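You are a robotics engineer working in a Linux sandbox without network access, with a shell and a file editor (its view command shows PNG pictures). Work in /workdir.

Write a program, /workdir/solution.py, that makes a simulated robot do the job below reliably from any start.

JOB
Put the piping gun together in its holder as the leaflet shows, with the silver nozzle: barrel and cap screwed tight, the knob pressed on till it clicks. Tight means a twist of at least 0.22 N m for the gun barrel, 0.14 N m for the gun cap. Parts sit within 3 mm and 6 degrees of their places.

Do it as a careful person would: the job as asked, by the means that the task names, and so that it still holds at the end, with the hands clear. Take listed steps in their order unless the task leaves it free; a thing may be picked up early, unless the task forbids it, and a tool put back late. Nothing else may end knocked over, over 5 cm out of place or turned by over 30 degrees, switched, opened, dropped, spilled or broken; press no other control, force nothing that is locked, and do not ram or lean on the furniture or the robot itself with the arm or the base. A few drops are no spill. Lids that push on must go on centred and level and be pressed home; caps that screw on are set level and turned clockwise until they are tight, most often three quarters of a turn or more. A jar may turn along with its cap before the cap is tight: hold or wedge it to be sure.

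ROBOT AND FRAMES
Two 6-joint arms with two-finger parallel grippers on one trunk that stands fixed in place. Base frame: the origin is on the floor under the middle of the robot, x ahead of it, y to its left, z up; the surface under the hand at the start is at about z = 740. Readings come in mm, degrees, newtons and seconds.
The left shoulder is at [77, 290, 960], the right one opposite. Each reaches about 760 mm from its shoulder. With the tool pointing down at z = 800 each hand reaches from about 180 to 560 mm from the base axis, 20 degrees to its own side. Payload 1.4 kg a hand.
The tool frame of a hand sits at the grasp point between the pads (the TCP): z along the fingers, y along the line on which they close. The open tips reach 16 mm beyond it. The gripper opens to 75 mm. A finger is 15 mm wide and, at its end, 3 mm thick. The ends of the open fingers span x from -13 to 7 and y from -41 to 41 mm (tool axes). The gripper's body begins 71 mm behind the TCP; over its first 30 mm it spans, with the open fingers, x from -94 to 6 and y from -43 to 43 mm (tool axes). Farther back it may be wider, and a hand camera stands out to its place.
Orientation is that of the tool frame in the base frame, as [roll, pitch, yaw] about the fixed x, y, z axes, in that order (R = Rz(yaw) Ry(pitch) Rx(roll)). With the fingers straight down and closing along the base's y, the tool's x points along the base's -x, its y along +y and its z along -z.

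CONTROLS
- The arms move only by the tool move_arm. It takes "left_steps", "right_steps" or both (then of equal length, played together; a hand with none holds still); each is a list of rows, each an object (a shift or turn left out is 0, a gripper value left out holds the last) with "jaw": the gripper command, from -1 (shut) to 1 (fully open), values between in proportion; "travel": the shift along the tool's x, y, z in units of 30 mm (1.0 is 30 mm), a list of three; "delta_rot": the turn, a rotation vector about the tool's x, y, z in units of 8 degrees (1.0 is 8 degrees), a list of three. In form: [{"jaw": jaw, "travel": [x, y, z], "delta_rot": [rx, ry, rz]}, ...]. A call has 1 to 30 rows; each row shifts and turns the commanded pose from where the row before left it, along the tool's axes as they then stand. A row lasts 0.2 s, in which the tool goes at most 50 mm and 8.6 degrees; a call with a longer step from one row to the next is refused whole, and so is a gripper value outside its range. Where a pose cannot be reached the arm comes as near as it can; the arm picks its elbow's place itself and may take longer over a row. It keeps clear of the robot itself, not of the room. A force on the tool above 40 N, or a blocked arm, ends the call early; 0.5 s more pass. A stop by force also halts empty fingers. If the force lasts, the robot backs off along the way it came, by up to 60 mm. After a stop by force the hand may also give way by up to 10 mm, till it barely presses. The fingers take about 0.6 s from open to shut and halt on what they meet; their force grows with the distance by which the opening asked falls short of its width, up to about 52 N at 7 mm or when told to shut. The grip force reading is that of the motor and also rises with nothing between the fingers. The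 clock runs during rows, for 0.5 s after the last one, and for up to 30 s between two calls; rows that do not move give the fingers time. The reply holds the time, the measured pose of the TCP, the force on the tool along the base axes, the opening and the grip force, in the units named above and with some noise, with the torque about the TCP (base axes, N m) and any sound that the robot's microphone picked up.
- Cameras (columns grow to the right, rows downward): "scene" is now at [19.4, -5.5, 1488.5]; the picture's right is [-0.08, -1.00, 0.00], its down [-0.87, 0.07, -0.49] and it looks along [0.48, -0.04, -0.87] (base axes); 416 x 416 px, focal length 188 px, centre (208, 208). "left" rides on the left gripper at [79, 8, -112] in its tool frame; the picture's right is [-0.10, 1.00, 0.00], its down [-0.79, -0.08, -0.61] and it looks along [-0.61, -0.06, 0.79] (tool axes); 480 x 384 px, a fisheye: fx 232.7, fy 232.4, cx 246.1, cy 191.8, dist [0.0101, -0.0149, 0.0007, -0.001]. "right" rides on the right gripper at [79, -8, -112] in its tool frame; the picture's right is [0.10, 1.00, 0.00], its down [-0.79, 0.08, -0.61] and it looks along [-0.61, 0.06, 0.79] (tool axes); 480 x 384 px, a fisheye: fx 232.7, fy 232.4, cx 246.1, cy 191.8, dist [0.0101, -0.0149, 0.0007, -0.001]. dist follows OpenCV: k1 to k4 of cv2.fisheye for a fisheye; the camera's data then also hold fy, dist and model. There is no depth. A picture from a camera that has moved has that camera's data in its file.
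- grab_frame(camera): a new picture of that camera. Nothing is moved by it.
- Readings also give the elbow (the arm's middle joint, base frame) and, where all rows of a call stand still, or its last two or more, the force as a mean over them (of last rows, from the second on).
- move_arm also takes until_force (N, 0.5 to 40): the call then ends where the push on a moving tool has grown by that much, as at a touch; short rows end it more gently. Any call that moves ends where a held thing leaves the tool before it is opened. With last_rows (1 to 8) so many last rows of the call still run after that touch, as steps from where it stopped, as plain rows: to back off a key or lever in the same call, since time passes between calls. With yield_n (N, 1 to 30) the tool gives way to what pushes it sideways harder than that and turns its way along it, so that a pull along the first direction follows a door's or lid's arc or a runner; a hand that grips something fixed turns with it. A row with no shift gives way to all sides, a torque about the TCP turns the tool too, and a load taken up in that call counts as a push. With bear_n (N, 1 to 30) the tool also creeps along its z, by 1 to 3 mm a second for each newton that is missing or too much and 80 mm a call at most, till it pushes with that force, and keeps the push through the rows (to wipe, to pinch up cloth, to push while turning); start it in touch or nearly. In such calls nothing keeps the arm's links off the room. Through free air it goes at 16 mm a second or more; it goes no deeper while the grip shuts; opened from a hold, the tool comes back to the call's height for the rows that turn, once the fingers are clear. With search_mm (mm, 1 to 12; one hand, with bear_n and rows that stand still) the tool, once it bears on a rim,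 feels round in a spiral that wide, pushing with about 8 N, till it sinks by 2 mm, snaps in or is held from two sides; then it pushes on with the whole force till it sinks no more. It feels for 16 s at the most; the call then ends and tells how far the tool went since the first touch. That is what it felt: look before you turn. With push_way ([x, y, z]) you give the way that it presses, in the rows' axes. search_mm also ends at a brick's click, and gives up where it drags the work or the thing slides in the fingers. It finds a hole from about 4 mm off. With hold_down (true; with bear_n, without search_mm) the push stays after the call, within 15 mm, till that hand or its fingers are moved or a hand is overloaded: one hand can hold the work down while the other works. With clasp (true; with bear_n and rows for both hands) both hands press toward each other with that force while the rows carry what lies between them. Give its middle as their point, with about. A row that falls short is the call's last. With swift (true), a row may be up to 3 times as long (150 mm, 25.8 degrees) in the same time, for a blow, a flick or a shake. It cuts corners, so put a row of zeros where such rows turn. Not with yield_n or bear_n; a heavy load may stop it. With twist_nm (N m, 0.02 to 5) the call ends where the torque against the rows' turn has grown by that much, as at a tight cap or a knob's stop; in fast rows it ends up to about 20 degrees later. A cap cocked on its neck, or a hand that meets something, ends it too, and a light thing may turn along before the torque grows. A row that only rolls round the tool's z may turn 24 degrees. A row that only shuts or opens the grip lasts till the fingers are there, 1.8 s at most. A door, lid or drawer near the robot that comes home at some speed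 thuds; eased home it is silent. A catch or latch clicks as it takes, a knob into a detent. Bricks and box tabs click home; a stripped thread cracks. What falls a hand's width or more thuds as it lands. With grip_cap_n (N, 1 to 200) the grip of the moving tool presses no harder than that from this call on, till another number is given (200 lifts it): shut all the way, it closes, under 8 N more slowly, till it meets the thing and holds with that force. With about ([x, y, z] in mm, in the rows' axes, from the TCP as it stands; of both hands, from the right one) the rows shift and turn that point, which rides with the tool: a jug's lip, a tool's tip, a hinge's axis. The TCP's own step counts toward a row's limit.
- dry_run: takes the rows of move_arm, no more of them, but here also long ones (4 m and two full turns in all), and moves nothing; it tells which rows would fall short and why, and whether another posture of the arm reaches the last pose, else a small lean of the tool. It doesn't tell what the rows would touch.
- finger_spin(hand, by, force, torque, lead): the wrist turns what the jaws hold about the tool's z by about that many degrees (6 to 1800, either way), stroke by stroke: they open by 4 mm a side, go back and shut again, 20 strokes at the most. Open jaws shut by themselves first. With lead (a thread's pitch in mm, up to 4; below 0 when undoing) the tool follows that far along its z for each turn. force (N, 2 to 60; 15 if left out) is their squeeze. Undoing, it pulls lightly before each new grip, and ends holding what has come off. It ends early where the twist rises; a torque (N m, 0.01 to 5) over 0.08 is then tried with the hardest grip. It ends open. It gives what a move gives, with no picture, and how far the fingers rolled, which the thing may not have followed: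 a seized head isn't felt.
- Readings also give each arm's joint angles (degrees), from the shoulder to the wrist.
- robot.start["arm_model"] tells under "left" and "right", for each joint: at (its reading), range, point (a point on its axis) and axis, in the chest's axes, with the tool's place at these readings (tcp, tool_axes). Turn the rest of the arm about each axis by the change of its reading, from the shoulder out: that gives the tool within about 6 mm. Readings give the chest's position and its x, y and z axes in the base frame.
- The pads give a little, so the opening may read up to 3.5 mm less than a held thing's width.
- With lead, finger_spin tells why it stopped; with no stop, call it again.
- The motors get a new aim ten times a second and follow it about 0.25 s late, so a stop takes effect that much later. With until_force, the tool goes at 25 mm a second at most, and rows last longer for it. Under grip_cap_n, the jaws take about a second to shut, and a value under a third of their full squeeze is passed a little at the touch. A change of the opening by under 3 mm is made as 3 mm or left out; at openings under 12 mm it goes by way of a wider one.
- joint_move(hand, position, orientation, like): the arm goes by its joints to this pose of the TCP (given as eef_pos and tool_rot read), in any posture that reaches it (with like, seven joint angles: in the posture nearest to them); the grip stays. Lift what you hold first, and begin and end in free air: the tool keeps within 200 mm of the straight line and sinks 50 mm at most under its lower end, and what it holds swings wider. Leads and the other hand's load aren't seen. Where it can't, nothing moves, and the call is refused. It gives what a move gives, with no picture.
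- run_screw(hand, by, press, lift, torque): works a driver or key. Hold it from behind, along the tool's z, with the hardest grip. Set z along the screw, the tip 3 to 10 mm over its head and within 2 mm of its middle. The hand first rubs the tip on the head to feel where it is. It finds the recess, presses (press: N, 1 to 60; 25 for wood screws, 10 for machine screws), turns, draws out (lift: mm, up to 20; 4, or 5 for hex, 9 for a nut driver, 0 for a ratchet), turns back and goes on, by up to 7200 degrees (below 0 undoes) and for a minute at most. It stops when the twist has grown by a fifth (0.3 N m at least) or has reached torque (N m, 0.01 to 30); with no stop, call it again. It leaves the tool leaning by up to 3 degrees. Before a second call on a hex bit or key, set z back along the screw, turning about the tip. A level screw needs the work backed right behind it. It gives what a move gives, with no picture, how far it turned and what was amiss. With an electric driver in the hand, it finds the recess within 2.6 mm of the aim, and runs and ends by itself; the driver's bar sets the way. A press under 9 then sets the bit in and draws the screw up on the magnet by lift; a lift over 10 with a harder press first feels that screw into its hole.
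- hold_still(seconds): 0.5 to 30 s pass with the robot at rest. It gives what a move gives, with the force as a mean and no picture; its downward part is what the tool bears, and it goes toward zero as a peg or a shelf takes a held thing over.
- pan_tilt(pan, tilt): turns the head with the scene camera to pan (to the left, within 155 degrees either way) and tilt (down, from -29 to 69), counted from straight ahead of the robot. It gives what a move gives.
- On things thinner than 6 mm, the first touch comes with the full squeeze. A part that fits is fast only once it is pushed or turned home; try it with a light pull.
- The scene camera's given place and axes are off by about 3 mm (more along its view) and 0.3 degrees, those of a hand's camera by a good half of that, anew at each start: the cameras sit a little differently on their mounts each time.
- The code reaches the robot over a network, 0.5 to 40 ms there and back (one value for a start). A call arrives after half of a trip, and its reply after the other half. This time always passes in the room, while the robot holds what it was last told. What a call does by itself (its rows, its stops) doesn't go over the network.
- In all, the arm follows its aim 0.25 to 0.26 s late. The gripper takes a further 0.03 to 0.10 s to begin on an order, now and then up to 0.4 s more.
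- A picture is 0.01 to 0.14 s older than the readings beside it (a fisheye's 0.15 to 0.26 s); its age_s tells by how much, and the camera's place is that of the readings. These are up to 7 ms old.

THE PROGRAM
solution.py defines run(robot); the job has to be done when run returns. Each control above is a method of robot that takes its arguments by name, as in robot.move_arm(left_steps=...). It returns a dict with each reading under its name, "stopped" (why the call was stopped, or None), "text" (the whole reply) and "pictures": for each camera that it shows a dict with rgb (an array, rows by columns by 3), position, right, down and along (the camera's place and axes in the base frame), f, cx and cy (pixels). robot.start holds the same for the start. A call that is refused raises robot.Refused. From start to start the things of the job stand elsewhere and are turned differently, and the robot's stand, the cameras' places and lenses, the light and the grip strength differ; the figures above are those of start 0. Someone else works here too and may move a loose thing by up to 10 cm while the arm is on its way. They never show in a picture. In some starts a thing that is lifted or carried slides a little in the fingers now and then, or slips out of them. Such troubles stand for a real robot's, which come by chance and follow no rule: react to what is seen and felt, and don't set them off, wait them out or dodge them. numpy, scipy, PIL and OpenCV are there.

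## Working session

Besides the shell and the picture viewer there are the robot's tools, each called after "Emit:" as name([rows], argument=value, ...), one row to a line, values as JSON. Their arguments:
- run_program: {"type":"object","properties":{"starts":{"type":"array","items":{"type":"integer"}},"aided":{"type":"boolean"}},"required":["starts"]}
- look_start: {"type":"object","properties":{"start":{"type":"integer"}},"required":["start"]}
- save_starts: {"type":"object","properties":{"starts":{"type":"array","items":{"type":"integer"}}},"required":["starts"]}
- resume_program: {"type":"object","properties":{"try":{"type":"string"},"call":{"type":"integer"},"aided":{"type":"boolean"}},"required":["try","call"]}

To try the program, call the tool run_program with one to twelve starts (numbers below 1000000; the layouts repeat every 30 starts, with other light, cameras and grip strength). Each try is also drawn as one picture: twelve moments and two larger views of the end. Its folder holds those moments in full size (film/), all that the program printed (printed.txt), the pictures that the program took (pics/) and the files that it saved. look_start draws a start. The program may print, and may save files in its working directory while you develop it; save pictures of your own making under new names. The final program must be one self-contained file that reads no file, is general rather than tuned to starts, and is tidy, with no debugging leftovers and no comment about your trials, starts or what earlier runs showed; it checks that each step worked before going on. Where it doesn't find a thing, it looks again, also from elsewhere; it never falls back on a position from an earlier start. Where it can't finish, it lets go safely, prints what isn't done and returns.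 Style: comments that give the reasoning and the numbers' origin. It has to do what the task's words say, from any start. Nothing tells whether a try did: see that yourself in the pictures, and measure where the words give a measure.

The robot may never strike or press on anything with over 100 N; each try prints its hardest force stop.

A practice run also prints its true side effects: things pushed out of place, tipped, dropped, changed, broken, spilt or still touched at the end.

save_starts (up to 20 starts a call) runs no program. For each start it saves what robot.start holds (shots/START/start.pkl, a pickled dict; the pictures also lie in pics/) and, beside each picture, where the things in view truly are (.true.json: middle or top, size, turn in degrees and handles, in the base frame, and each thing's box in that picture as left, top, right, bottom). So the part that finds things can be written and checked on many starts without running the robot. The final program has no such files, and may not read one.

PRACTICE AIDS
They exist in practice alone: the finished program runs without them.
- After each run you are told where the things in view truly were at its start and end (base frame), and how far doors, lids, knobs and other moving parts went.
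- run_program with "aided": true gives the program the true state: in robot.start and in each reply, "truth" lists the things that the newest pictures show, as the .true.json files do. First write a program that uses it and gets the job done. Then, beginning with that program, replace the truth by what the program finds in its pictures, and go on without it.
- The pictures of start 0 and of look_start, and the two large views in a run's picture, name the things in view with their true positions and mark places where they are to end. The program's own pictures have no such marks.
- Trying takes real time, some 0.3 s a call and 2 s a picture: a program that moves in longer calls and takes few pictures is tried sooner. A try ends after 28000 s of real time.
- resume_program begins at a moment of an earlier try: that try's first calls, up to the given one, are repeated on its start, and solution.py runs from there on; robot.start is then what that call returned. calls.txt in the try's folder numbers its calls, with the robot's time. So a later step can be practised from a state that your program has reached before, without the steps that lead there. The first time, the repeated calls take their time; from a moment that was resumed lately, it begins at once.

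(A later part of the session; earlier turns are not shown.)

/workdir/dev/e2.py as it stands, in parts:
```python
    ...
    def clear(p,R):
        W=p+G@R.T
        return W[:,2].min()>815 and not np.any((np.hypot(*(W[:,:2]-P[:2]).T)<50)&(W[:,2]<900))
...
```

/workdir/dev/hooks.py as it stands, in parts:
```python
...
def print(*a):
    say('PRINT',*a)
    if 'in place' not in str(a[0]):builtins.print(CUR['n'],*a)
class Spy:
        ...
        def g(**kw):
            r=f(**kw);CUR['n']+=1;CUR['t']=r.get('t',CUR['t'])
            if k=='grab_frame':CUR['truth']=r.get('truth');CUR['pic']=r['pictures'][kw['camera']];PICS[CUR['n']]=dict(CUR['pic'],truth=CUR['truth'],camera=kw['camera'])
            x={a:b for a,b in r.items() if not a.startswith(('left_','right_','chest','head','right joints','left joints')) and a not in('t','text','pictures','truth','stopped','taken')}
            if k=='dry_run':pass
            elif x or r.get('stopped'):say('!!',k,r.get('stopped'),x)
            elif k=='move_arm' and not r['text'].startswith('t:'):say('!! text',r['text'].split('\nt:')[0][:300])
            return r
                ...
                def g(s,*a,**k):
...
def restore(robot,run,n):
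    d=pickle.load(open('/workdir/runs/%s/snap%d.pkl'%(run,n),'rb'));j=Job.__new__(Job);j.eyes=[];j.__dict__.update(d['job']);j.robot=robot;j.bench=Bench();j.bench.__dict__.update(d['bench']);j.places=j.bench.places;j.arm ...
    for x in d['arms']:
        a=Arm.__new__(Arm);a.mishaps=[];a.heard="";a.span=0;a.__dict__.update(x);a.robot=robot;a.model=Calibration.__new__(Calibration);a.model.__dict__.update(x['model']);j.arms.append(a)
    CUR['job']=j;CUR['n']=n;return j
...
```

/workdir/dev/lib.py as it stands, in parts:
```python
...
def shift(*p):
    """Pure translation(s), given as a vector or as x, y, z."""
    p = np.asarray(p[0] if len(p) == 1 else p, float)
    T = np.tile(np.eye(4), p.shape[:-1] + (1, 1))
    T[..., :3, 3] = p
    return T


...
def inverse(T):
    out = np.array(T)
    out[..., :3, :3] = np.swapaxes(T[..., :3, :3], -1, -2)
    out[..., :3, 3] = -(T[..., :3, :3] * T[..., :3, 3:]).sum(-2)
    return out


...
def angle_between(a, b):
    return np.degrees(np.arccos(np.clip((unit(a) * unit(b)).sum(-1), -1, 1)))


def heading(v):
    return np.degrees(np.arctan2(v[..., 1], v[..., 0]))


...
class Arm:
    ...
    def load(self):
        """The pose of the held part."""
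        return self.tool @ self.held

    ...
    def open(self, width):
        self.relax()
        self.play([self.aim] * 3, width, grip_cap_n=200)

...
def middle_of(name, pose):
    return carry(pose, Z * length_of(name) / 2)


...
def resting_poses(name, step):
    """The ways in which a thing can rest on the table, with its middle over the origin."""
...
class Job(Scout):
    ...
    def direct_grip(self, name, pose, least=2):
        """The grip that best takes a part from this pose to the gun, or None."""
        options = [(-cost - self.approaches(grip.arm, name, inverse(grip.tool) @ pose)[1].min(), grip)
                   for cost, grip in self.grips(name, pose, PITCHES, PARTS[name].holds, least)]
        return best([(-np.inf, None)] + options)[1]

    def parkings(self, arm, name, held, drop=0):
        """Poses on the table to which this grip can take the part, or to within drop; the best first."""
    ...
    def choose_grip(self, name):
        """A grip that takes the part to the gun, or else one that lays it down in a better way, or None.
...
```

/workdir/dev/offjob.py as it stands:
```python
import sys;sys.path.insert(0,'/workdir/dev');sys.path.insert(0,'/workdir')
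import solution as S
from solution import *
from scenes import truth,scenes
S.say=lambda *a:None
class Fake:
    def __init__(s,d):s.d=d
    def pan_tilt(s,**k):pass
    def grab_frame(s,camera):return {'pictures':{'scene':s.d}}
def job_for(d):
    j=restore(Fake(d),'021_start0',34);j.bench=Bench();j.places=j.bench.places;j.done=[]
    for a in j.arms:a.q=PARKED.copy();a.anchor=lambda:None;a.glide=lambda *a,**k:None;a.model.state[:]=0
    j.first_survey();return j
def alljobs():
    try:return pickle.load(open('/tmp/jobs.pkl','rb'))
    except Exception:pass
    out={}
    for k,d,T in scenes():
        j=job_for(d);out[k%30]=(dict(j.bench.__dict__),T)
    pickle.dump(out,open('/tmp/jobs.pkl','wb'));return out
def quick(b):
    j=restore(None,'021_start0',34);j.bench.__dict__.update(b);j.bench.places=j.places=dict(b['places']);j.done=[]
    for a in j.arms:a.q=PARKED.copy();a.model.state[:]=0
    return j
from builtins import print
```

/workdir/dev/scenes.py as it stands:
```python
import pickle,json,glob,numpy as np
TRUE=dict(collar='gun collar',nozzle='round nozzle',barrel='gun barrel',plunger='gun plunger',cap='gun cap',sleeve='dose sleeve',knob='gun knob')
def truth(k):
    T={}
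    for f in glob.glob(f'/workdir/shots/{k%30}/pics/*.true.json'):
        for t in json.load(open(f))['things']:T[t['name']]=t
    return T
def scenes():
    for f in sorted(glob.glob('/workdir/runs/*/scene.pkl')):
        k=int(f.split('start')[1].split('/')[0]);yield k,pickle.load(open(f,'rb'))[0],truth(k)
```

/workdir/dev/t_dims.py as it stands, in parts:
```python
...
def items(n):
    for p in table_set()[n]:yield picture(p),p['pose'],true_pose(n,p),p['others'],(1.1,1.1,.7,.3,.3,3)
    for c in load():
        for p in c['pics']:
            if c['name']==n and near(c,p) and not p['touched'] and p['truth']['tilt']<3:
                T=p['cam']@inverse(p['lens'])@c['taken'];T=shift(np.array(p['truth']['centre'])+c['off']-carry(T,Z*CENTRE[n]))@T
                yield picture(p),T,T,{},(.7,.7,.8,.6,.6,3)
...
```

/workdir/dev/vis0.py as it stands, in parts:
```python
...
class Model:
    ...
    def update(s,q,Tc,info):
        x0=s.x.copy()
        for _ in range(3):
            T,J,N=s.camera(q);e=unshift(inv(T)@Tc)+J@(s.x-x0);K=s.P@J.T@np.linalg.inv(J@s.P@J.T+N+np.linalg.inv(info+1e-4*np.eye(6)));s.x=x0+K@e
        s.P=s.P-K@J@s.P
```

View /workdir/v/a.png

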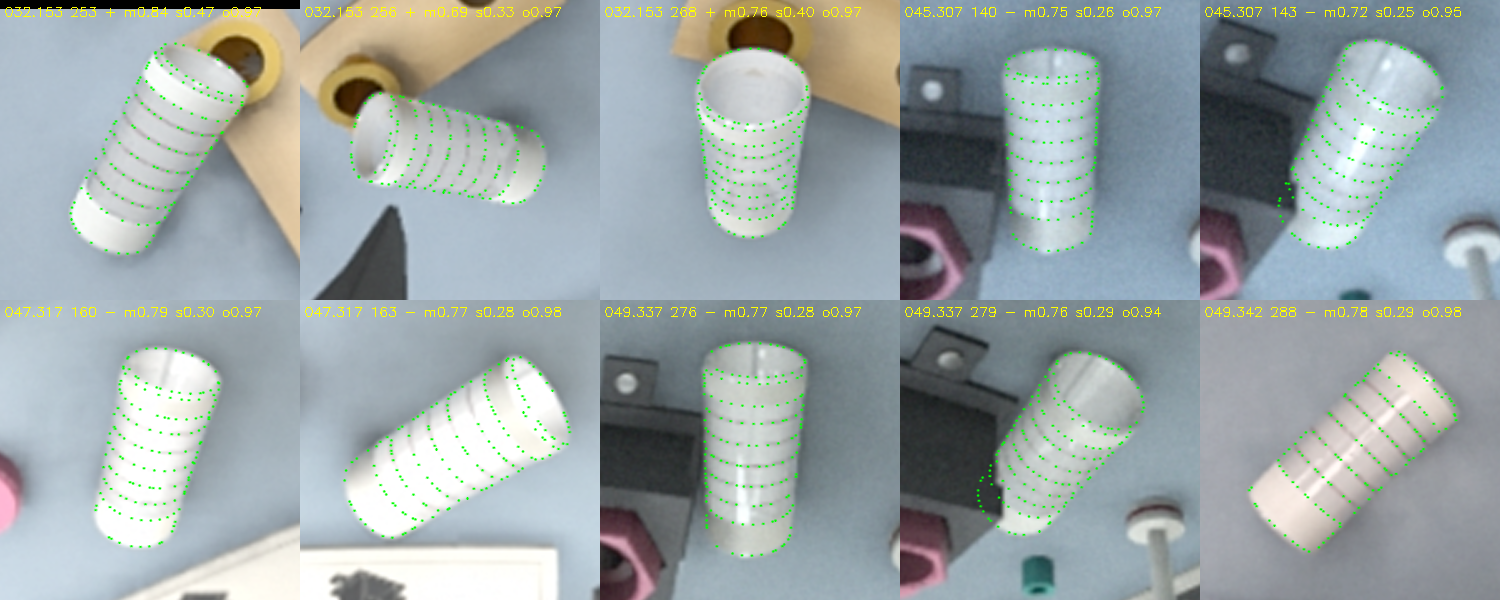

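```bash
cd /workdir && sed -n '/^\[461 /,$p' runs/057_start371/dbg.txt | grep -E "recognise|sink|PRINT|fit pl" | cut -c1-170 | head; ls runs/057_start371/*.pkl; cat > /tmp/pl.py <<'E'
import sys;sys.path.insert(0,'/workdir/dev')
from offjob import *
import time
j=restore(None,'057_start371',425);D=pickle.load(open('/workdir/runs/057_start371/log.pkl','rb'))
for n in(398,437,):
    f=[f for f in D['log'] if f['kind']=='fit' and f['n']==n][0];j.places.clear();j.places.update(f['others']);pose=j.places['plunger']=f['guess']
    print({k:middle_of(k,v).round().tolist() for k,v in j.places.items()})
    t=time.time();print('direct',j.direct_grip('plunger',pose));g=j.choose_grip('plunger');print(g.arm.name,g.hold,(inverse(pose)@g.tool).round(2),time.time()-t)
    for p in j.parkings(g.arm,'plunger',inverse(g.tool)@pose):print(middle_of('plunger',p).round(),'tilt %.0f head %.0f'%(angle_between(p[:3,2],Z),heading(p[:3,2])),bool(j.direct_grip('plunger',p)))
for x,y in((400,-170),(400,170),(330,-200),(500,-200)):
    print(x,y,[(int(heading(w[:3,2])),int(bool(j.direct_grip('plunger',shift(x,y,0)@w)))) for w in resting_poses('plunger',30)[1:]])
E
python /tmp/pl.py
```

```text
[467 741]   recognise plunger [ 370.7 -293.2  751.3] tilt 95 head 29 truth 
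[470 746]   recognise plunger [ 369.5 -293.3  751.1] tilt 95 head 29 truth 
[473 752]   fit plunger 0.76 d [-4.14  1.92 -2.96  0.49  0.84  0.  ] mid [ 367.3 -295.   754.7] tilt 95.8 
[473 752]   fit plunger 0.76 d [-4.14  1.92 -2.96  0.49  0.84  0.  ] mid [ 367.3 -295.   754.7] tilt 95.8 
[476 754]   fit plunger 0.75 d [ 0.26 -0.02 -1.24 -0.16 -0.06 -0.01] mid [ 366.1 -295.3  754.8] tilt 95.7 
[476 754]   fit plunger 0.76 d [-0.4  -0.75  0.46 -0.16 -0.05 -0.01] mid [ 366.1 -295.4  754.8] tilt 95.7 
[485 763]   fit plunger 0.65 d [ 0.61 -0.98  1.17  0.04  0.11 -0.  ] mid [ 363.7 -295.5  794.8] tilt 96.4 
[485 763]   fit plunger 0.65 d [ 0.61 -0.98  1.17  0.04  0.11 -0.  ] mid [ 363.7 -295.5  794.8] tilt 96.4 
[488 767]   fit plunger 0.58 d [ 0.86 -1.    1.33  0.14  0.22 -0.  ] mid [ 394.5 -166.4  794.5] tilt 95.1 
[488 767]   fit plunger 0.57 d [ 0.86 -1.    1.33  0.16  0.22 -0.  ] mid [ 394.5 -166.4  794.5] tilt 95.1 
runs/057_start371/log.pkl
runs/057_start371/snap116.pkl
runs/057_start371/snap121.pkl
runs/057_start371/snap149.pkl
runs/057_start371/snap329.pkl
runs/057_start371/snap352.pkl
runs/057_start371/snap383.pkl
runs/057_start371/snap425.pkl
runs/057_start371/snap45.pkl
runs/057_start371/snap461.pkl
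runs/057_start371/snap92.pkl
{'holder': [439.0, -2.0, 769.0], 'knob': [313.0, -79.0, 752.0], 'sleeve': [474.0, -243.0, 751.0], 'cap': [628.0, -240.0, 749.0], 'collar': [439.0, -2.0, 800.0], 'nozzle': [439.0, -2.0, 778.0], 'barrel': [439.0, -2.0, 840.0], 'plunger': [578.0, 24.0, 751.0]}
direct None
right 35 [[ 0.43  0.5   0.75 -7.18]
 [-0.25  0.87 -0.43  4.15]
 [-0.87  0.    0.5  31.37]
 [ 0.    0.    0.    1.  ]] 0.884547233581543
[ 364. -296.  751.] tilt 95 head 30 True
[ 368. -192.  751.] tilt 95 head 60 True
[ 364. -296.  751.] tilt 95 head -30 True
[ 316. -244.  751.] tilt 95 head 60 True
[ 368. -192.  751.] tilt 95 head -30 True
[ 364. -296.  751.] tilt 95 head 60 True
[ 364. -296.  751.] tilt 95 head -60 True
[ 368. -192.  751.] tilt 95 head 90 True
[ 368. -192.  751.] tilt 95 head 30 True
[ 316. -244.  751.] tilt 95 head 90 True
[ 316. -244.  751.] tilt 95 head -60 True
[ 368. -192.  751.] tilt 95 head -60 True
{'holder': [439.0, -2.0, 769.0], 'knob': [313.0, -79.0, 752.0], 'sleeve': [474.0, -243.0, 751.0], 'cap': [628.0, -240.0, 749.0], 'collar': [439.0, -2.0, 800.0], 'nozzle': [439.0, -2.0, 778.0], 'barrel': [439.0, -2.0, 840.0], 'plunger': [369.0, -175.0, 751.0]}
direct Grip(arm=<solution.Arm object at 0x7f15e476cf50>, tool=array([[  -0.88,   -0.41,   -0.23,  415.72],
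       [  -0.39,    0.91,   -0.1 , -153.94],
       [   0.25,   -0.  ,   -0.97,  757.98],
       [   0.  ,    0.  ,    0.  ,    1.  ]]), hold=116, width=34)
right 116 [[ -0.15   0.5    0.85  -9.72]
 [  0.09   0.87  -0.49   5.61]
 [ -0.98   0.    -0.17 118.34]
 [  0.     0.     0.     1.  ]] 0.2139124870300293
[ 364. -296.  751.] tilt 95 head 0 True
[ 316. -244.  751.] tilt 95 head 0 True
[ 368. -192.  751.] tilt 95 head 30 True
[ 316. -244.  751.] tilt 95 head 30 True
[ 364. -296.  751.] tilt 95 head -30 True
[ 368. -192.  751.] tilt 95 head 0 True
[ 364. -296.  751.] tilt 95 head 30 True
[ 316. -244.  751.] tilt 95 head -30 True
[ 368. -192.  751.] tilt 95 head -30 True
[ 364. -296.  751.] tilt 95 head -60 True
[ 316. -244.  751.] tilt 95 head 60 True
[ 364. -296.  751.] tilt 95 head 60 True
400 -170 [(0, 1), (29, 1), (59, 1), (90, 0), (119, 1), (150, 1), (180, 1), (-149, 1), (-120, 1), (-90, 1), (-59, 1), (-30, 1)]
400 170 [(0, 0), (29, 0), (59, 0), (90, 0), (119, 1), (150, 1), (180, 1), (-149, 1), (-120, 1), (-90, 0), (-59, 0), (-30, 0)]
330 -200 [(0, 1), (29, 1), (59, 1), (90, 1), (119, 1), (150, 0), (180, 0), (-149, 0), (-120, 1), (-90, 1), (-59, 1), (-30, 1)]
500 -200 [(0, 0), (29, 0), (59, 1), (90, 1), (119, 1), (150, 1), (180, 1), (-149, 0), (-120, 1), (-90, 0), (-59, 1), (-30, 1)]
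```

```bash
cd /workdir && wc -l src/*.py && cat src/80_job.py
```

```text
    14 src/00_head.py
   116 src/10_geometry.py
    64 src/20_kinematics.py
   146 src/30_shapes.py
   199 src/40_camera.py
   283 src/50_arm.py
   237 src/60_survey.py
   182 src/70_bench.py
   840 src/80_job.py
    11 src/90_run.py
  2092 total


# ---------------------------------------------------------------- the parts

@dataclass
class Part:
    """Heights are those of its lower end over the table, from the sizes of what lies below it."""
    width: float         # between the pads
    holds: tuple         # z on the part at which it may be pinched, the best first
    clear: float         # height at which it clears the gun so far
    entry: float         # height at which its close fit begins
    rest: float          # height at which it is let go
    seat: float          # height when it is home
    slack: float = 3.5   # by how much it may stop short of rest and still count as in
    proof: float = .33   # share of its edges that shows it to be there; less for white on white
    lifts: tuple = ()    # further holds, good only for laying it down in another way
    twist: float = 0     # N m to tighten it to: over twice what is asked, for the reading is rough


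# In the leaflet's order. The nozzle is let go with the fingers over the collar and its tip at the hole.
PARTS = {
    "collar": Part(49, (21,), 58, 58, 48.7, 48.7, lifts=(10,)),
    "nozzle": Part(39, (32,), 72, 56, 52.5, 21.5, slack=9, proof=.25, lifts=(19,)),
    "barrel": Part(40, (62, 76, 45), 72, 72, 64, 55, proof=.24, lifts=(20,), twist=.5),
    "plunger": Part(12, (116,), 145, 145, 57.5, 57.5, proof=.22, lifts=(85, 55, 35)),
    "cap": Part(52, (12.5,), 193, 178, 142, 133, lifts=(7,), twist=.36),
    "sleeve": Part(23, (13,), 193, 193, 151, 151),
    "knob": Part(34, (15,), 193, 193, 184, 183.5),
}
# Parts that are open at one end: a radius inside that mouth, one on its rim, and whether it faces up.
MOUTHS = {"collar": (18, 24.5, True), "cap": (17, 23.5, False), "knob": (2, 9, False)}
SQUEEZE = 35                                     # N, for carrying
CONE_SQUEEZE = 6                                 # N; more wedges the nozzle's cone out of the pads
NUDGE = 70                                       # mm of a push that begins 15 mm behind the part
THREAD_LEAD = 3                                  # mm a turn, on both threads
PARKED = np.array([-50., 0, 100, 70, 90, 0])     # out to the side, clear of the head's view
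# Leans of the fingers against a part's axis. At 20 degrees the arm reaches farther than with the
# fingers straight down, and the hand's camera still sees the holder; a lying part needs more.
PITCHES = (20, 30, 10, 0, -15, -30, -45, -55, -65, 40, 50, 60, 70, 80, 90)


@dataclass
class Grip:
    arm: Arm
    tool: np.ndarray
    hold: float          # z on the part
    width: float         # to which the fingers open for it


def is_parked(arm):
    return np.abs(arm.q - PARKED).max() <= 3


def pinch(hold, pitch):
    """The tool's pose in a part's frame."""
    return shift(0, 0, hold) @ turn(1, -pitch) @ DOWN @ shift(-PINCH)


def width_at(name, hold):
    """Between the pads. A nozzle that stands on its flange can only be taken by its cone."""
    return 25 if name == "nozzle" and hold < 30 else PARTS[name].width


def can_shut(name, hold, pitch):
    """Whether the fingers shut there without meeting a wider piece, such as the plunger's head."""
    width = width_at(name, hold)
    balls = finger_balls(width)
    points = carry(pinch(hold, pitch), balls[:, :3])
    return all((distance_from(points, shift(centre), half, True) > balls[:, 3] + 4).all()
               for centre, half, _ in SHAPES[name].blocks if 2 * half[0] > width + 10)


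def spins(name):
    """Turns about its axis that leave a part looking the same."""
    return turn(2, np.arange(0, 360, 60 if name == "collar" else 10))


def opening(name, gap=11):
    return min(75, PARTS[name].width + 2 * gap)


def world_doubt(pose, about, *deviations):
    """A covariance given in the base's axes about a point, in the thing's own frame."""
    A = adjoint(inverse(pose) @ shift(about))
    return A @ spread(*deviations) @ A.T


def grid(reach, step, first=X, second=Y):
    d = np.arange(-reach, reach + step / 2, step)
    return shift((d[:, None, None] * first + d[:, None] * second).reshape(-1, 3))


# ---------------------------------------------------------------- looking about

class Scout:
    """Moves the arms about the bench and keeps its picture of the bench up to date."""

    def __init__(self, robot):
        self.robot = robot
        self.arms = [Arm(robot, name) for name in SIDE]
        self.bench = Bench()
        self.places = self.bench.places
        self.done = []               # the parts that are home and fast
        self.eyes = []               # the places from which the hands have looked
        self.rng = np.random.default_rng(0)

    def missing(self):
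        return [name for name in PARTS if name not in self.done]

    def gun(self):
        return {name: self.places[name] for name in ("holder", *self.done)}

    def home(self, z):
        return self.places["holder"] @ shift(0, 0, z)

    def off_axis(self, pose):
        return norm((pose - self.places["holder"])[:2, 3])

    # ---- moving

    def travel(self, arm, tool, width=None):
        """Takes an arm round all obstacles to a pose; the other one makes way first."""
        for other in self.arms:
            if other is not arm:
                self.park(other)
        self.move(arm, arm.model.angles(tool), width)

    def move(self, arm, goal, width=None):
        if joint_room(goal) < 0:
            raise Trouble("the pose is out of the arm's reach")
        arm.anchor()
        arm.glide(self.bench.route(arm, goal, max(arm.width, width or 0)), width=width)

    def park(self, arm):
        if not is_parked(arm):
            self.move(arm, PARKED)

    # ---- the head's camera

    def overview(self, pan=0, tilt=56):
        self.robot.pan_tilt(pan=pan, tilt=tilt)
        return Colours(Picture(self.robot.grab_frame(camera="scene")["pictures"]["scene"]),
                       norm((map_cells() - (420, 0)) / (220, 330)) < 1)      # in front of the robot

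    def first_survey(self):
        for arm in self.arms:                # nothing is known yet, but the way out is level and high
            arm.anchor()
            arm.glide([PARKED])
        for pan, tilt in ((0, 56), (15, 48), (-15, 64)):
            view = self.overview(pan, tilt)
            self.bench.map_table(*view.table_top())
            view.keep_to(self.bench.open_cells)
            found = view.candidates("holder")
            if found and found[0][0] > .6:
                break
        else:
            raise Trouble("the holder is not in sight")
        holder = view.picture.fit("holder", found[0][1], spread(3, 3, .1, .01, .01, 6), {},
                                  reaches=(1.5,) * 3).pose
        self.places["holder"] = holder = shift(*holder[:2, 3], TABLE) @ turn(2, heading(holder[:3, 0]))
        for arm in self.arms:
            arm.model.allow_for(holder, spread(4, 4, 1, .2, .2, 1))
        self.sort_out(view)
        self.bench.fence_off()

    def survey(self):
        for arm in self.arms:
            self.park(arm)
        return self.sort_out(self.overview())

    def leave_out_gun(self, view):
        view.keep_to(self.bench.open_cells & ~self.bench.foreign)
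        for name, pose in self.gun().items():
            view.seen &= ~view.outline(name, pose, 3)

    def sort_out(self, view):
        """Notes where the loose parts and all other things are; gives each part's likely poses."""
        self.leave_out_gun(view)
        found = view.assign(self.missing(), self.places["holder"])
        self.places.update({name: options[0][1] for name, options in found.items()})
        covered = view.table_top()[1] & self.bench.open_cells
        for name, pose in self.places.items():
            covered &= ~Picture.lookup(view.outline(name, pose, 9), view.cell_pixels)
        self.bench.map_clutter(ndimage.binary_opening(covered, iterations=2))
        return found

    # ---- the hands' cameras

    def viewpoints(self, arm, target, spot, count, tilt=0, pitches=(-5, 45)):
        """Tool poses with the target near a spot (mean, scatter) of the tool's frame."""
        azimuth = heading(target - SHOULDER * [1, arm.side, 1])
        yaw, pitch, roll = self.rng.uniform((-80, pitches[0], -tilt), (80, pitches[1], tilt), (count, 3)).T
        return (shift(target) @ turn(2, azimuth + yaw) @ turn(0, roll) @ turn(1, -pitch) @ DOWN
                @ shift(-np.add(spot[0], self.rng.uniform(-1, 1, (count, 3)) * spot[1])))

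    def look_at(self, target, distance, name, pitches=(-25, 45), facing=Z):
        """Takes the nearer hand to where nothing but the named part blocks its view of a point.

        Gives that arm, or None if neither gets there.
        """
        options = []
        for arm in self.arms:
            tools = self.viewpoints(arm, target, ((15, 0, distance), (5, 5, 15)), 120, pitches=pitches)
            eyes = carry(tools, arm.model.mount[:3, 3])
            cost = (self.bench.costs(arm, tools, 0, 75, least=20)
                    + 4 * ramp(self.bench.view_gap(eyes, target, name), 35, 0)
                    + angle_between(eyes - target, facing) * norm(facing) / 30
                    + sum(3 * ramp(norm(eyes - eye), 110, 40) for eye in self.eyes[-2:])    # a new side
                    + norm(target - SHOULDER * [1, arm.side, 1]) / 100)
            options.append((-cost.min(), arm, tools[cost.argmin()]))
        merit, arm, tool = best(options)
        if merit == -np.inf:
            return None
        self.travel(arm, tool, 75)
        self.eyes.append(carry(tool, arm.model.mount[:3, 3]))
        return arm

    def check_on_holder(self, arm, picture, search=False):
        """Corrects the arm's calibration, and with it the picture's pose, by the holder in it."""
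        holder, start = self.places["holder"], None
        others = {**self.places, arm.holds: arm.load} if arm.holds else self.places
        if search:
            a = np.arange(-13, 13.1)
            sweep = (turn(0, a)[:, None] @ turn(1, a)).reshape(-1, 4, 4)
            start = best(picture.best_of("holder", picture.pose @ turn(2, roll) @ sweep
                                         @ inverse(picture.pose) @ holder, others)
                         for roll in (-6, -3, 0, 3, 6))[1]
        A = adjoint(inverse(holder) @ picture.pose)
        fit = picture.fit("holder", holder, 4 * A @ arm.model.camera_doubt(arm.q) @ A.T, others, start,
                          (6, 4, 3, 2, 2, 1.5) if search else (4, 3, 2, 1.5))
        if fit.score < .38:
            return False
        A = adjoint(inverse(fit.pose) @ picture.pose)
        arm.model.learn(arm.q, holder @ inverse(fit.pose) @ picture.pose, A.T @ fit.information @ A)
        picture.pose = arm.model.camera(arm.q)[0]
        return True

    def calibrate(self, arm):
        """Looks at the holder from six sides, each the one that the arm is least sure of."""
        target, good = carry(self.places["holder"], 35 * Z), 0
        for _ in range(14):
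            spot = ((5, 0, 150), (10, 10, 20)) if good == 0 else ((15, 0, 135), (30, 55, 45))
            tools = self.viewpoints(arm, target, spot, 80, tilt=20 * (good > 0))
            cost = self.bench.costs(arm, tools, 0, 75, least=45 if good < 2 else 25)
            postures = arm.model.angles(tools)
            for k in np.flatnonzero(cost < np.inf) if good else ():
                cost[k] = .3 * cost[k] - np.log(np.linalg.det(arm.model.camera_doubt(postures[k])))
            if cost.min() == np.inf:
                continue
            self.travel(arm, tools[cost.argmin()], 75)
            good += self.check_on_holder(arm, arm.look(), search=True)
            if good == 6:
                return
        raise Trouble(f"the {arm.name} hand's camera does not make out the holder")

    def fit_at_rest(self, picture, name, guess, reach, turns=(0,), propped=False):
        """Fits a resting part, which may be off the guess by reach and by these turns."""
        middle = shift(middle_of(name, guess))
        gleams = name == "nozzle" and guess[2, 2] < .7       # a fallen nozzle shows its cone, a mirror
        picture = picture.matt if gleams else picture
        start = best(picture.best_of(name, grid(reach, 2) @ middle @ turn(2, a) @ inverse(middle) @ guess,
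                                     self.gun()) for a in turns)[1]
        height, tilt = (8, 8) if propped else (1.5, .6)
        doubt = world_doubt(start, middle_of(name, start), 5, 5, height, tilt, tilt, 8)
        fit = picture.fit(name, start, doubt, self.gun(), reaches=(6, 5, 4) * propped + (4, 3, 2, 2, 1.5))
        fit.score += .07 * gleams                            # its far flank looks just like the table
        return fit

    def judge(self, view, name, guess, propped=False):
        """(Merit, fit, overlap with its colour) for one way in which a part might rest."""
        picture = view.picture
        turns = (-5, 0, 5) if is_lying(guess) else range(0, 60, 6) if name == "collar" else (0,)
        fit = self.fit_at_rest(picture, name, guess, 8, turns, propped)
        overlap = view.match(name, fit.pose, view.tint(name), reach=1)[0]
        merit = fit.score + .5 * overlap - .12 * propped         # a freer fit always gains a little
        if name == "nozzle" and as_laid_out(name, fit.pose):     # looks like one that lies mouth-on,
            merit += .1                                          # and is by far the likelier
        if name in MOUTHS:                                       # the outline hardly tells the ends apart
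            inner, outer, mouth_up = MOUTHS[name]
            facing = top_toward(name, fit.pose, picture.pose[:3, 3])
            hollow = picture.hollow(fit.pose, inner, outer, length_of(name) * (facing > 0))
            merit -= .4 * ramp(abs(facing), .2, .4) * abs(hollow - ((facing > 0) == mouth_up))
        return merit, fit, overlap

    def is_neighbour(self, view, name, fit, overlap):
        """Whether another loose part that was seen at that place fits its colour or its edges better."""
        pixels = view.pixels(tinted(name, fit.pose))
        rivals = [(other, pose) for other, pose in self.places.items()
                  if other != name and other in self.missing()
                  and Picture.lookup(view.outline(other, pose, 6), pixels).mean() > .5]
        return any(view.match(other, pose, view.tint(other))[0] > overlap
                   or self.fit_at_rest(view.picture, other, pose, 10).score > fit.score
                   for other, pose in rivals)

    def recognise(self, picture, name, target):
        """The pose of a loose part near a point, if its edges, its colour and its surroundings agree."""
        view = Colours(picture, self.bench.open_cells)
        self.leave_out_gun(view)
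        by_colour = [pose for _, pose in ranked(way for ways in view.patches(name, 10) for way in ways)
< truncated lines 312-549 >
...ay).min() - 15))[:2], TABLE + 7)
            for arm in self.arms:
                tools = self.viewpoints(arm, behind, ((2, 0, 16), 0), 60, tilt=15, pitches=(-40, 30))
                cost = np.max([self.bench.costs(arm, shift(k * NUDGE * way) @ tools, 45, 0, ("table", name))
                               for k in (0, .5, 1)] + [self.bench.costs(arm, tools, 45, 0, ("table",))], 0)
                options.append((gaps[-1] / 5 - cost.min(), arm, tools[cost.argmin()], way))
        return best(options)[1:]

    # ---- picking and placing

    def make_room(self, name):
        """For a part that no grip takes: lays aside another one, or else pushes it out of its corner."""
        other = self.in_the_way(name)
        if other and self.inspect(other):
            return self.put_down(self.pick(other))
        arm, tool, way = self.plan_nudge(name)
        if arm:
            self.travel(arm, shift(0, 0, 45) @ tool, 0)
            arm.slide(shift(0, 0, 8) @ tool)
            arm.settle(tool, within=2, height=2)
            arm.push(NUDGE * way, rows=15)
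            arm.push(-10 * way)
            arm.rise(45)

    def pick(self, name):
        part, grip = PARTS[name], self.choose_grip(name)
        if not grip:
            self.make_room(name)
            raise Trouble(f"the {name} was where no grip takes it")
        arm, tool = grip.arm, grip.tool
        hold = Z * carry(inverse(self.places[name]) @ tool, PINCH)
        self.travel(arm, shift(0, 0, 45) @ tool, grip.width)
        # It may be moved while the hand is on its way, so it is measured again at the last moment,
        # unless something blocks the view, as the robot's slab does close by.
        for height in (18, 0):
            picture, before = arm.look(), self.places[name]
            fits = [self.fit_at_rest(picture, name, before, reach) for reach in (0, 6)]
            fit = max(fits, key=lambda fit: fit.score)
            if fit.score > part.proof:
                self.places[name] = fit.pose
                tool = shift(carry(fit.pose, hold) - carry(before, hold)) @ tool
            elif self.bench.view_gap(picture.pose[:3, 3], middle_of(name, before), name) > 5:
                raise Trouble(f"the {name} is no longer there")
            if height:
                arm.slide(shift(0, 0, height) @ tool)
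        arm.push(arm.miss(tool, PINCH) * (.8, .8, 1) + Z, rows=4)
        arm.settle(tool, within=1, height=1.2)
        span = width_at(name, grip.hold)
        arm.close(SQUEEZE if span == part.width else CONE_SQUEEZE)
        if not arm.spans(span):
            raise Trouble(f"the fingers have not got the {name}")
        held = inverse(arm.tool) @ self.places.pop(name)
        arm.holds, arm.span = name, span
        arm.taken = arm.held = shift(-Y * carry(held, hold)[1]) @ held     # the fingers centre it
        arm.rise(45)
        self.measure_load(arm, arm.look())
        return arm

    def let_go(self, arm):
        name = arm.holds
        arm.open(opening(name, 7))
        self.places[name], arm.holds = arm.load, None
        arm.rise(45)

    def put_down(self, arm):
        name = arm.holds
        poses = self.parkings(arm, name, arm.held) + self.parkings(arm, name, arm.held, drop=10)
        if not poses:
            raise Trouble(f"there is no place to put the {name} down")
        pose = next((pose for pose in poses if self.direct_grip(name, pose)), poses[0])
        self.travel(arm, shift(0, 0, 45) @ pose @ inverse(arm.held))
        self.measure_load(arm, arm.look())
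        arm.slide(shift(0, 0, 10) @ pose @ inverse(arm.held))
        arm.sink(pose @ inverse(arm.held), PINCH, np.inf, 2)
        self.let_go(arm)

    def tool_for(self, arm, z):
        """The tool's pose that has the held part on the gun's axis, with the least turn."""
        spin = heading((inverse(self.home(z)) @ arm.load)[:3, 0])
        if arm.holds == "collar":
            spin -= wrap(spin, 60)
        return self.home(z) @ turn(2, spin) @ inverse(arm.held)

    def take_aim(self, arm, z):
        """One picture gives both the holder and the held part, so the arm's own errors drop out."""
        for _ in range(2):
            arm.slide(self.tool_for(arm, z))
            before, picture = arm.load, arm.look()
            self.check_on_holder(arm, picture)
            self.measure_load(arm, picture)
            if norm((arm.load - before)[:2, 3]) < 2.5:
                return

    def hover(self, arm, tool):
        """Stops 4 mm short of the collar: fingers that open on its rim catch in its mouth and lift it."""
        balls, tools = finger_balls(arm.span), shift(np.outer(np.arange(15), Z)) @ tool
        room = (self.bench.distances(carry(tools, balls[:, :3]))["collar"] - balls[:, 3]).min(1)
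        tool = tools[np.minimum(room, 4).argmax()]
        arm.settle(tool, within=.8, height=1.5)
        return norm(arm.miss(tool, PINCH)[:2]) < 1.5         # the mouth's chamfer catches nearly 3 mm

    def lower(self, arm, tool):
        """Lowers the held part on to the gun; tells whether it went in as far as that pose."""
        if arm.holds == "nozzle":
            return self.hover(arm, tool)
        part, foot = PARTS[arm.holds], arm.held[:3, 3]
        for radius in (0, 2.5, 5):
            if radius:
                arm.rub(radius)
                arm.relax()
            if arm.sink(tool, foot, part.entry - part.rest - 3, 3.5) < part.slack:
                return True
            if norm(arm.miss(tool, foot)[:2]) > 4:           # it is not on the rim but beside it
                break
        return False

    def put_on(self, arm):
        name, part = arm.holds, PARTS[arm.holds]
        for either in self.arms:             # only a click from now on tells that this part is home
            either.heard = ""
        tools, cost = self.approaches(arm, name, arm.held)
        if cost.min() == np.inf:
            self.put_down(arm)
            raise Trouble(f"the {name} has to be taken anew")
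        self.travel(arm, shift(0, 0, part.clear + 20 - part.rest) @ tools[cost.argmin()])
        self.take_aim(arm, part.clear + 14)
        # If it lands on a rim, it is tried again a little off: the chamfers catch about 1.5 mm.
        # The camera is less sure of how far ahead the part is than of how far aside.
        facing = turn(2, heading(self.home(0)[:3, 3] - carry(arm.tool, arm.model.mount[:3, 3])))
        for ahead, aside in ((0, 0), (0, 0), (1.8, 0), (-1.8, 0), (0, 1.4), (0, -1.4), (3.5, 0), (-3.5, 0)):
            self.take_aim(arm, part.entry + 8)
            if self.lower(arm, shift(carry(facing, (ahead, aside, 0))) @ self.tool_for(arm, part.rest)):
                self.let_go(arm)
                return
            arm.relax()
            arm.rise(max(0, TABLE + part.entry + 8 - arm.load[2, 3]))
        arm.rise(part.clear + 12 - part.entry)
        self.put_down(arm)
        raise Trouble(f"the {name} does not go in")

    # ---- fastening

    def plan_stroke(self, name):
        """The arm, its poses 7.5 degrees apart round a part on the gun, and the one to come down to.

        A part that screws wants the longest easy turn. The knob wants the least lean: its 18 N bend
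        the wrist by a third of the lean, and from 12 degrees on the arm counts as blocked.
        """
        options, hold = [], {"barrel": 76, "cap": 11.5, "knob": 15}[name]
        for arm in self.arms:
            azimuth = heading(self.places["holder"][:3, 3] - SHOULDER * [1, arm.side, 1])
            for pitch in (15, 25, 35, 45):
                tools = (shift(self.home(PARTS[name].seat)[:3, 3])
                         @ turn(2, azimuth - np.arange(-90, 91, 7.5)) @ pinch(hold, pitch))
                cost = self.bench.costs(arm, tools, 8, opening(name), (name, *self.done))
                above = self.bench.costs(arm, tools, 40, opening(name), (name, *self.done))
                labels, count = ndimage.label(cost < 4)
                for run in (labels == k + 1 for k in range(count)):
                    if above[run].min() < np.inf:
                        gain = run.sum() - pitch / 6 if PARTS[name].twist else -pitch / 2
                        options.append((gain - above[run].min() - is_parked(arm),
                                        arm, tools[run], above[run].argmin()))
        if not options:
            raise Trouble(f"no hand reaches the {name} on the gun")
        return best(options)[1:]

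    def twist(self, arm):
        """N m against a clockwise turn: the lesser of what the motors and what their lag tell.

        Turning freely they show 0.07 N m and 0.7 degrees; a degree more takes 0.155 N m or over.
        """
        lever = (arm.tool - self.places["holder"])[:3, 3] / 1000
        felt = (arm.reading("wrist_torque") + np.cross(lever, arm.reading("contact_force")))[2]
        lag = wrap(heading(arm.tool[:3, 1]) - heading(arm.model.tool(arm.aim)[:3, 1]))
        return min(felt - .07, .155 * (lag - .7))

    def swing_round(self, start, first, last):
        """Poses from one clockwise angle about the gun's axis to another, a row apart."""
        axis = shift(self.places["holder"][:3, 3])
        angles = np.linspace(first, last, int(abs(last - first) / 7.6) + 2)[1:]
        return axis @ turn(2, -angles) @ inverse(axis) @ start

    def stroke(self, arm, name, start, sweep, step, squeeze, limit):
        """Grips and turns a part until the sweep ends or the twist passes the limit, and lets go."""
        arm.settle(start, within=1.5, height=2.5, tries=3)
        arm.close(squeeze)
        if not arm.spans(PARTS[name].width):
            raise Trouble(f"the fingers have not got the {name}")
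        angle = twist = 0
        while angle < sweep and twist < limit:
            # The hand follows the thread down and bears on it with 2 N, so that it takes.
            drop, ahead = arm.miss(start, PINCH)[2] + TRAIL, min(sweep, angle + step)
            arm.follow(shift(0, 0, -drop) @ self.swing_round(start, angle, ahead), arm.give(-2 * Z, PINCH))
            angle, twist = ahead, self.twist(arm)
        arm.open(opening(name, 8))
        return angle, twist

    def screw(self, arm, name, tools, middle):
        """Runs it down with a grip so light that the pads slip at the stop, then tightens it slowly."""
        part, sweep = PARTS[name], 7.5 * (len(tools) - 1)
        angle, left, snug = 7.5 * middle, 1.5 * 360 * (part.rest - part.seat) / THREAD_LEAD, False
        while left > 0:
            arm.follow(self.swing_round(tools[0], angle, 0))
            if snug:
                angle, twist = self.stroke(arm, name, tools[0], min(sweep, 50), 2, 45, part.twist)
            else:
                angle, twist = self.stroke(arm, name, tools[0], sweep, 15, 18, .12)
            if snug and twist >= part.twist:
                arm.follow(self.swing_round(tools[0], angle, 7.5 * middle))
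                return
            left, snug = left - angle, twist >= .12
        raise Trouble(f"the {name}'s thread does not take")

    def press(self, arm, tool):
        """Pushes the knob down the rod, 2 N harder each time, until it is heard to click."""
        arm.settle(tool, within=1, height=1.5)
        arm.close(200)
        start = arm.q
        for force in range(4, 31, 2):
            arm.play([start + arm.give(-force * Z, PINCH)] * 2)
            if any(sound in either.heard for sound in ("snap", "click") for either in self.arms):
                arm.open(opening("knob", 8))
                return
        raise Trouble("the knob does not click")

    def fasten(self, name):
        arm, tools, middle = self.plan_stroke(name)
        self.travel(arm, shift(0, 0, 40) @ tools[middle], opening(name))
        self.check_on_holder(arm, arm.look())
        arm.slide(tools[middle])
        if name == "knob":
            self.press(arm, tools[middle])
        else:
            self.screw(arm, name, tools, middle)
        arm.rise(40)
        return arm

    # ---- the steps in their order

    def recover(self, name):
        """After a trouble: lets go of a load that is lost or already in, and takes the hands up."""
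        for arm in self.arms:
            if not is_parked(arm):
                arm.mishaps.append(arm.q)
                if arm.holds:
                    arm.play([arm.q] * 3)
                    is_in = self.off_axis(arm.load) < 3 and arm.load[2, 3] < TABLE + PARTS[name].rest + 1
                    if is_in or not arm.spans(arm.span):
                        self.places[arm.holds], arm.holds = arm.load, None
                if not arm.holds:
                    arm.open(max(opening(name), arm.width + 12))
                on_gun = arm.holds and self.off_axis(arm.load) < 15
                arm.rise(max(10, TABLE + PARTS[name].clear + 20 - arm.load[2, 3]) if on_gun else 45)
                if arm.holds not in (None, name):
                    self.put_down(arm)

    def add(self, name):
        part = PARTS[name]
        loose = part.seat + 2.5 if name == "nozzle" else part.rest + 4
        arm = next((arm for arm in self.arms if arm.holds), None)
        near_gun = not arm and name in self.places and self.off_axis(self.places[name]) < 40
        if not (near_gun and self.confirm(name, loose)):     # an earlier attempt may have left it there
            if not arm:
                self.find(name)
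                arm = self.pick(name)
            self.put_on(arm)
            if not self.confirm(name, loose, arm):
                raise Trouble(f"the {name} does not sit on the gun")
        if part.twist or name == "knob":
            if not self.confirm(name, part.seat + 2.5, self.fasten(name)):
                raise Trouble(f"the {name} is not home")
        self.places[name] = self.home(part.seat)
        self.done.append(name)

    def assemble(self):
        self.first_survey()
        for arm in self.arms:
            self.calibrate(arm)
        for name in PARTS:
            for attempt in range(10):
                try:
                    if attempt:
                        self.recover(name)
                    self.add(name)
                    print(f"The {name} is in place.")
                    break
                except (Trouble, self.robot.Refused) as trouble:
                    print(f"Trouble: {trouble}.")
            else:
                raise Trouble(f"the {name} could not be fitted")

    def withdraw(self):
        for name in self.missing()[:1]:
            with suppress(Trouble, self.robot.Refused):
                self.recover(name)
        for arm in self.arms:
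            try:
                if arm.holds:
                    self.put_down(arm)
            except (Trouble, self.robot.Refused):        # then straight down, on whatever is there
                arm.sink(shift(0, 0, TABLE - arm.load[2, 3]) @ arm.tool, PINCH, np.inf, 2)
                self.let_go(arm)
        for arm in self.arms:
            self.park(arm)
```

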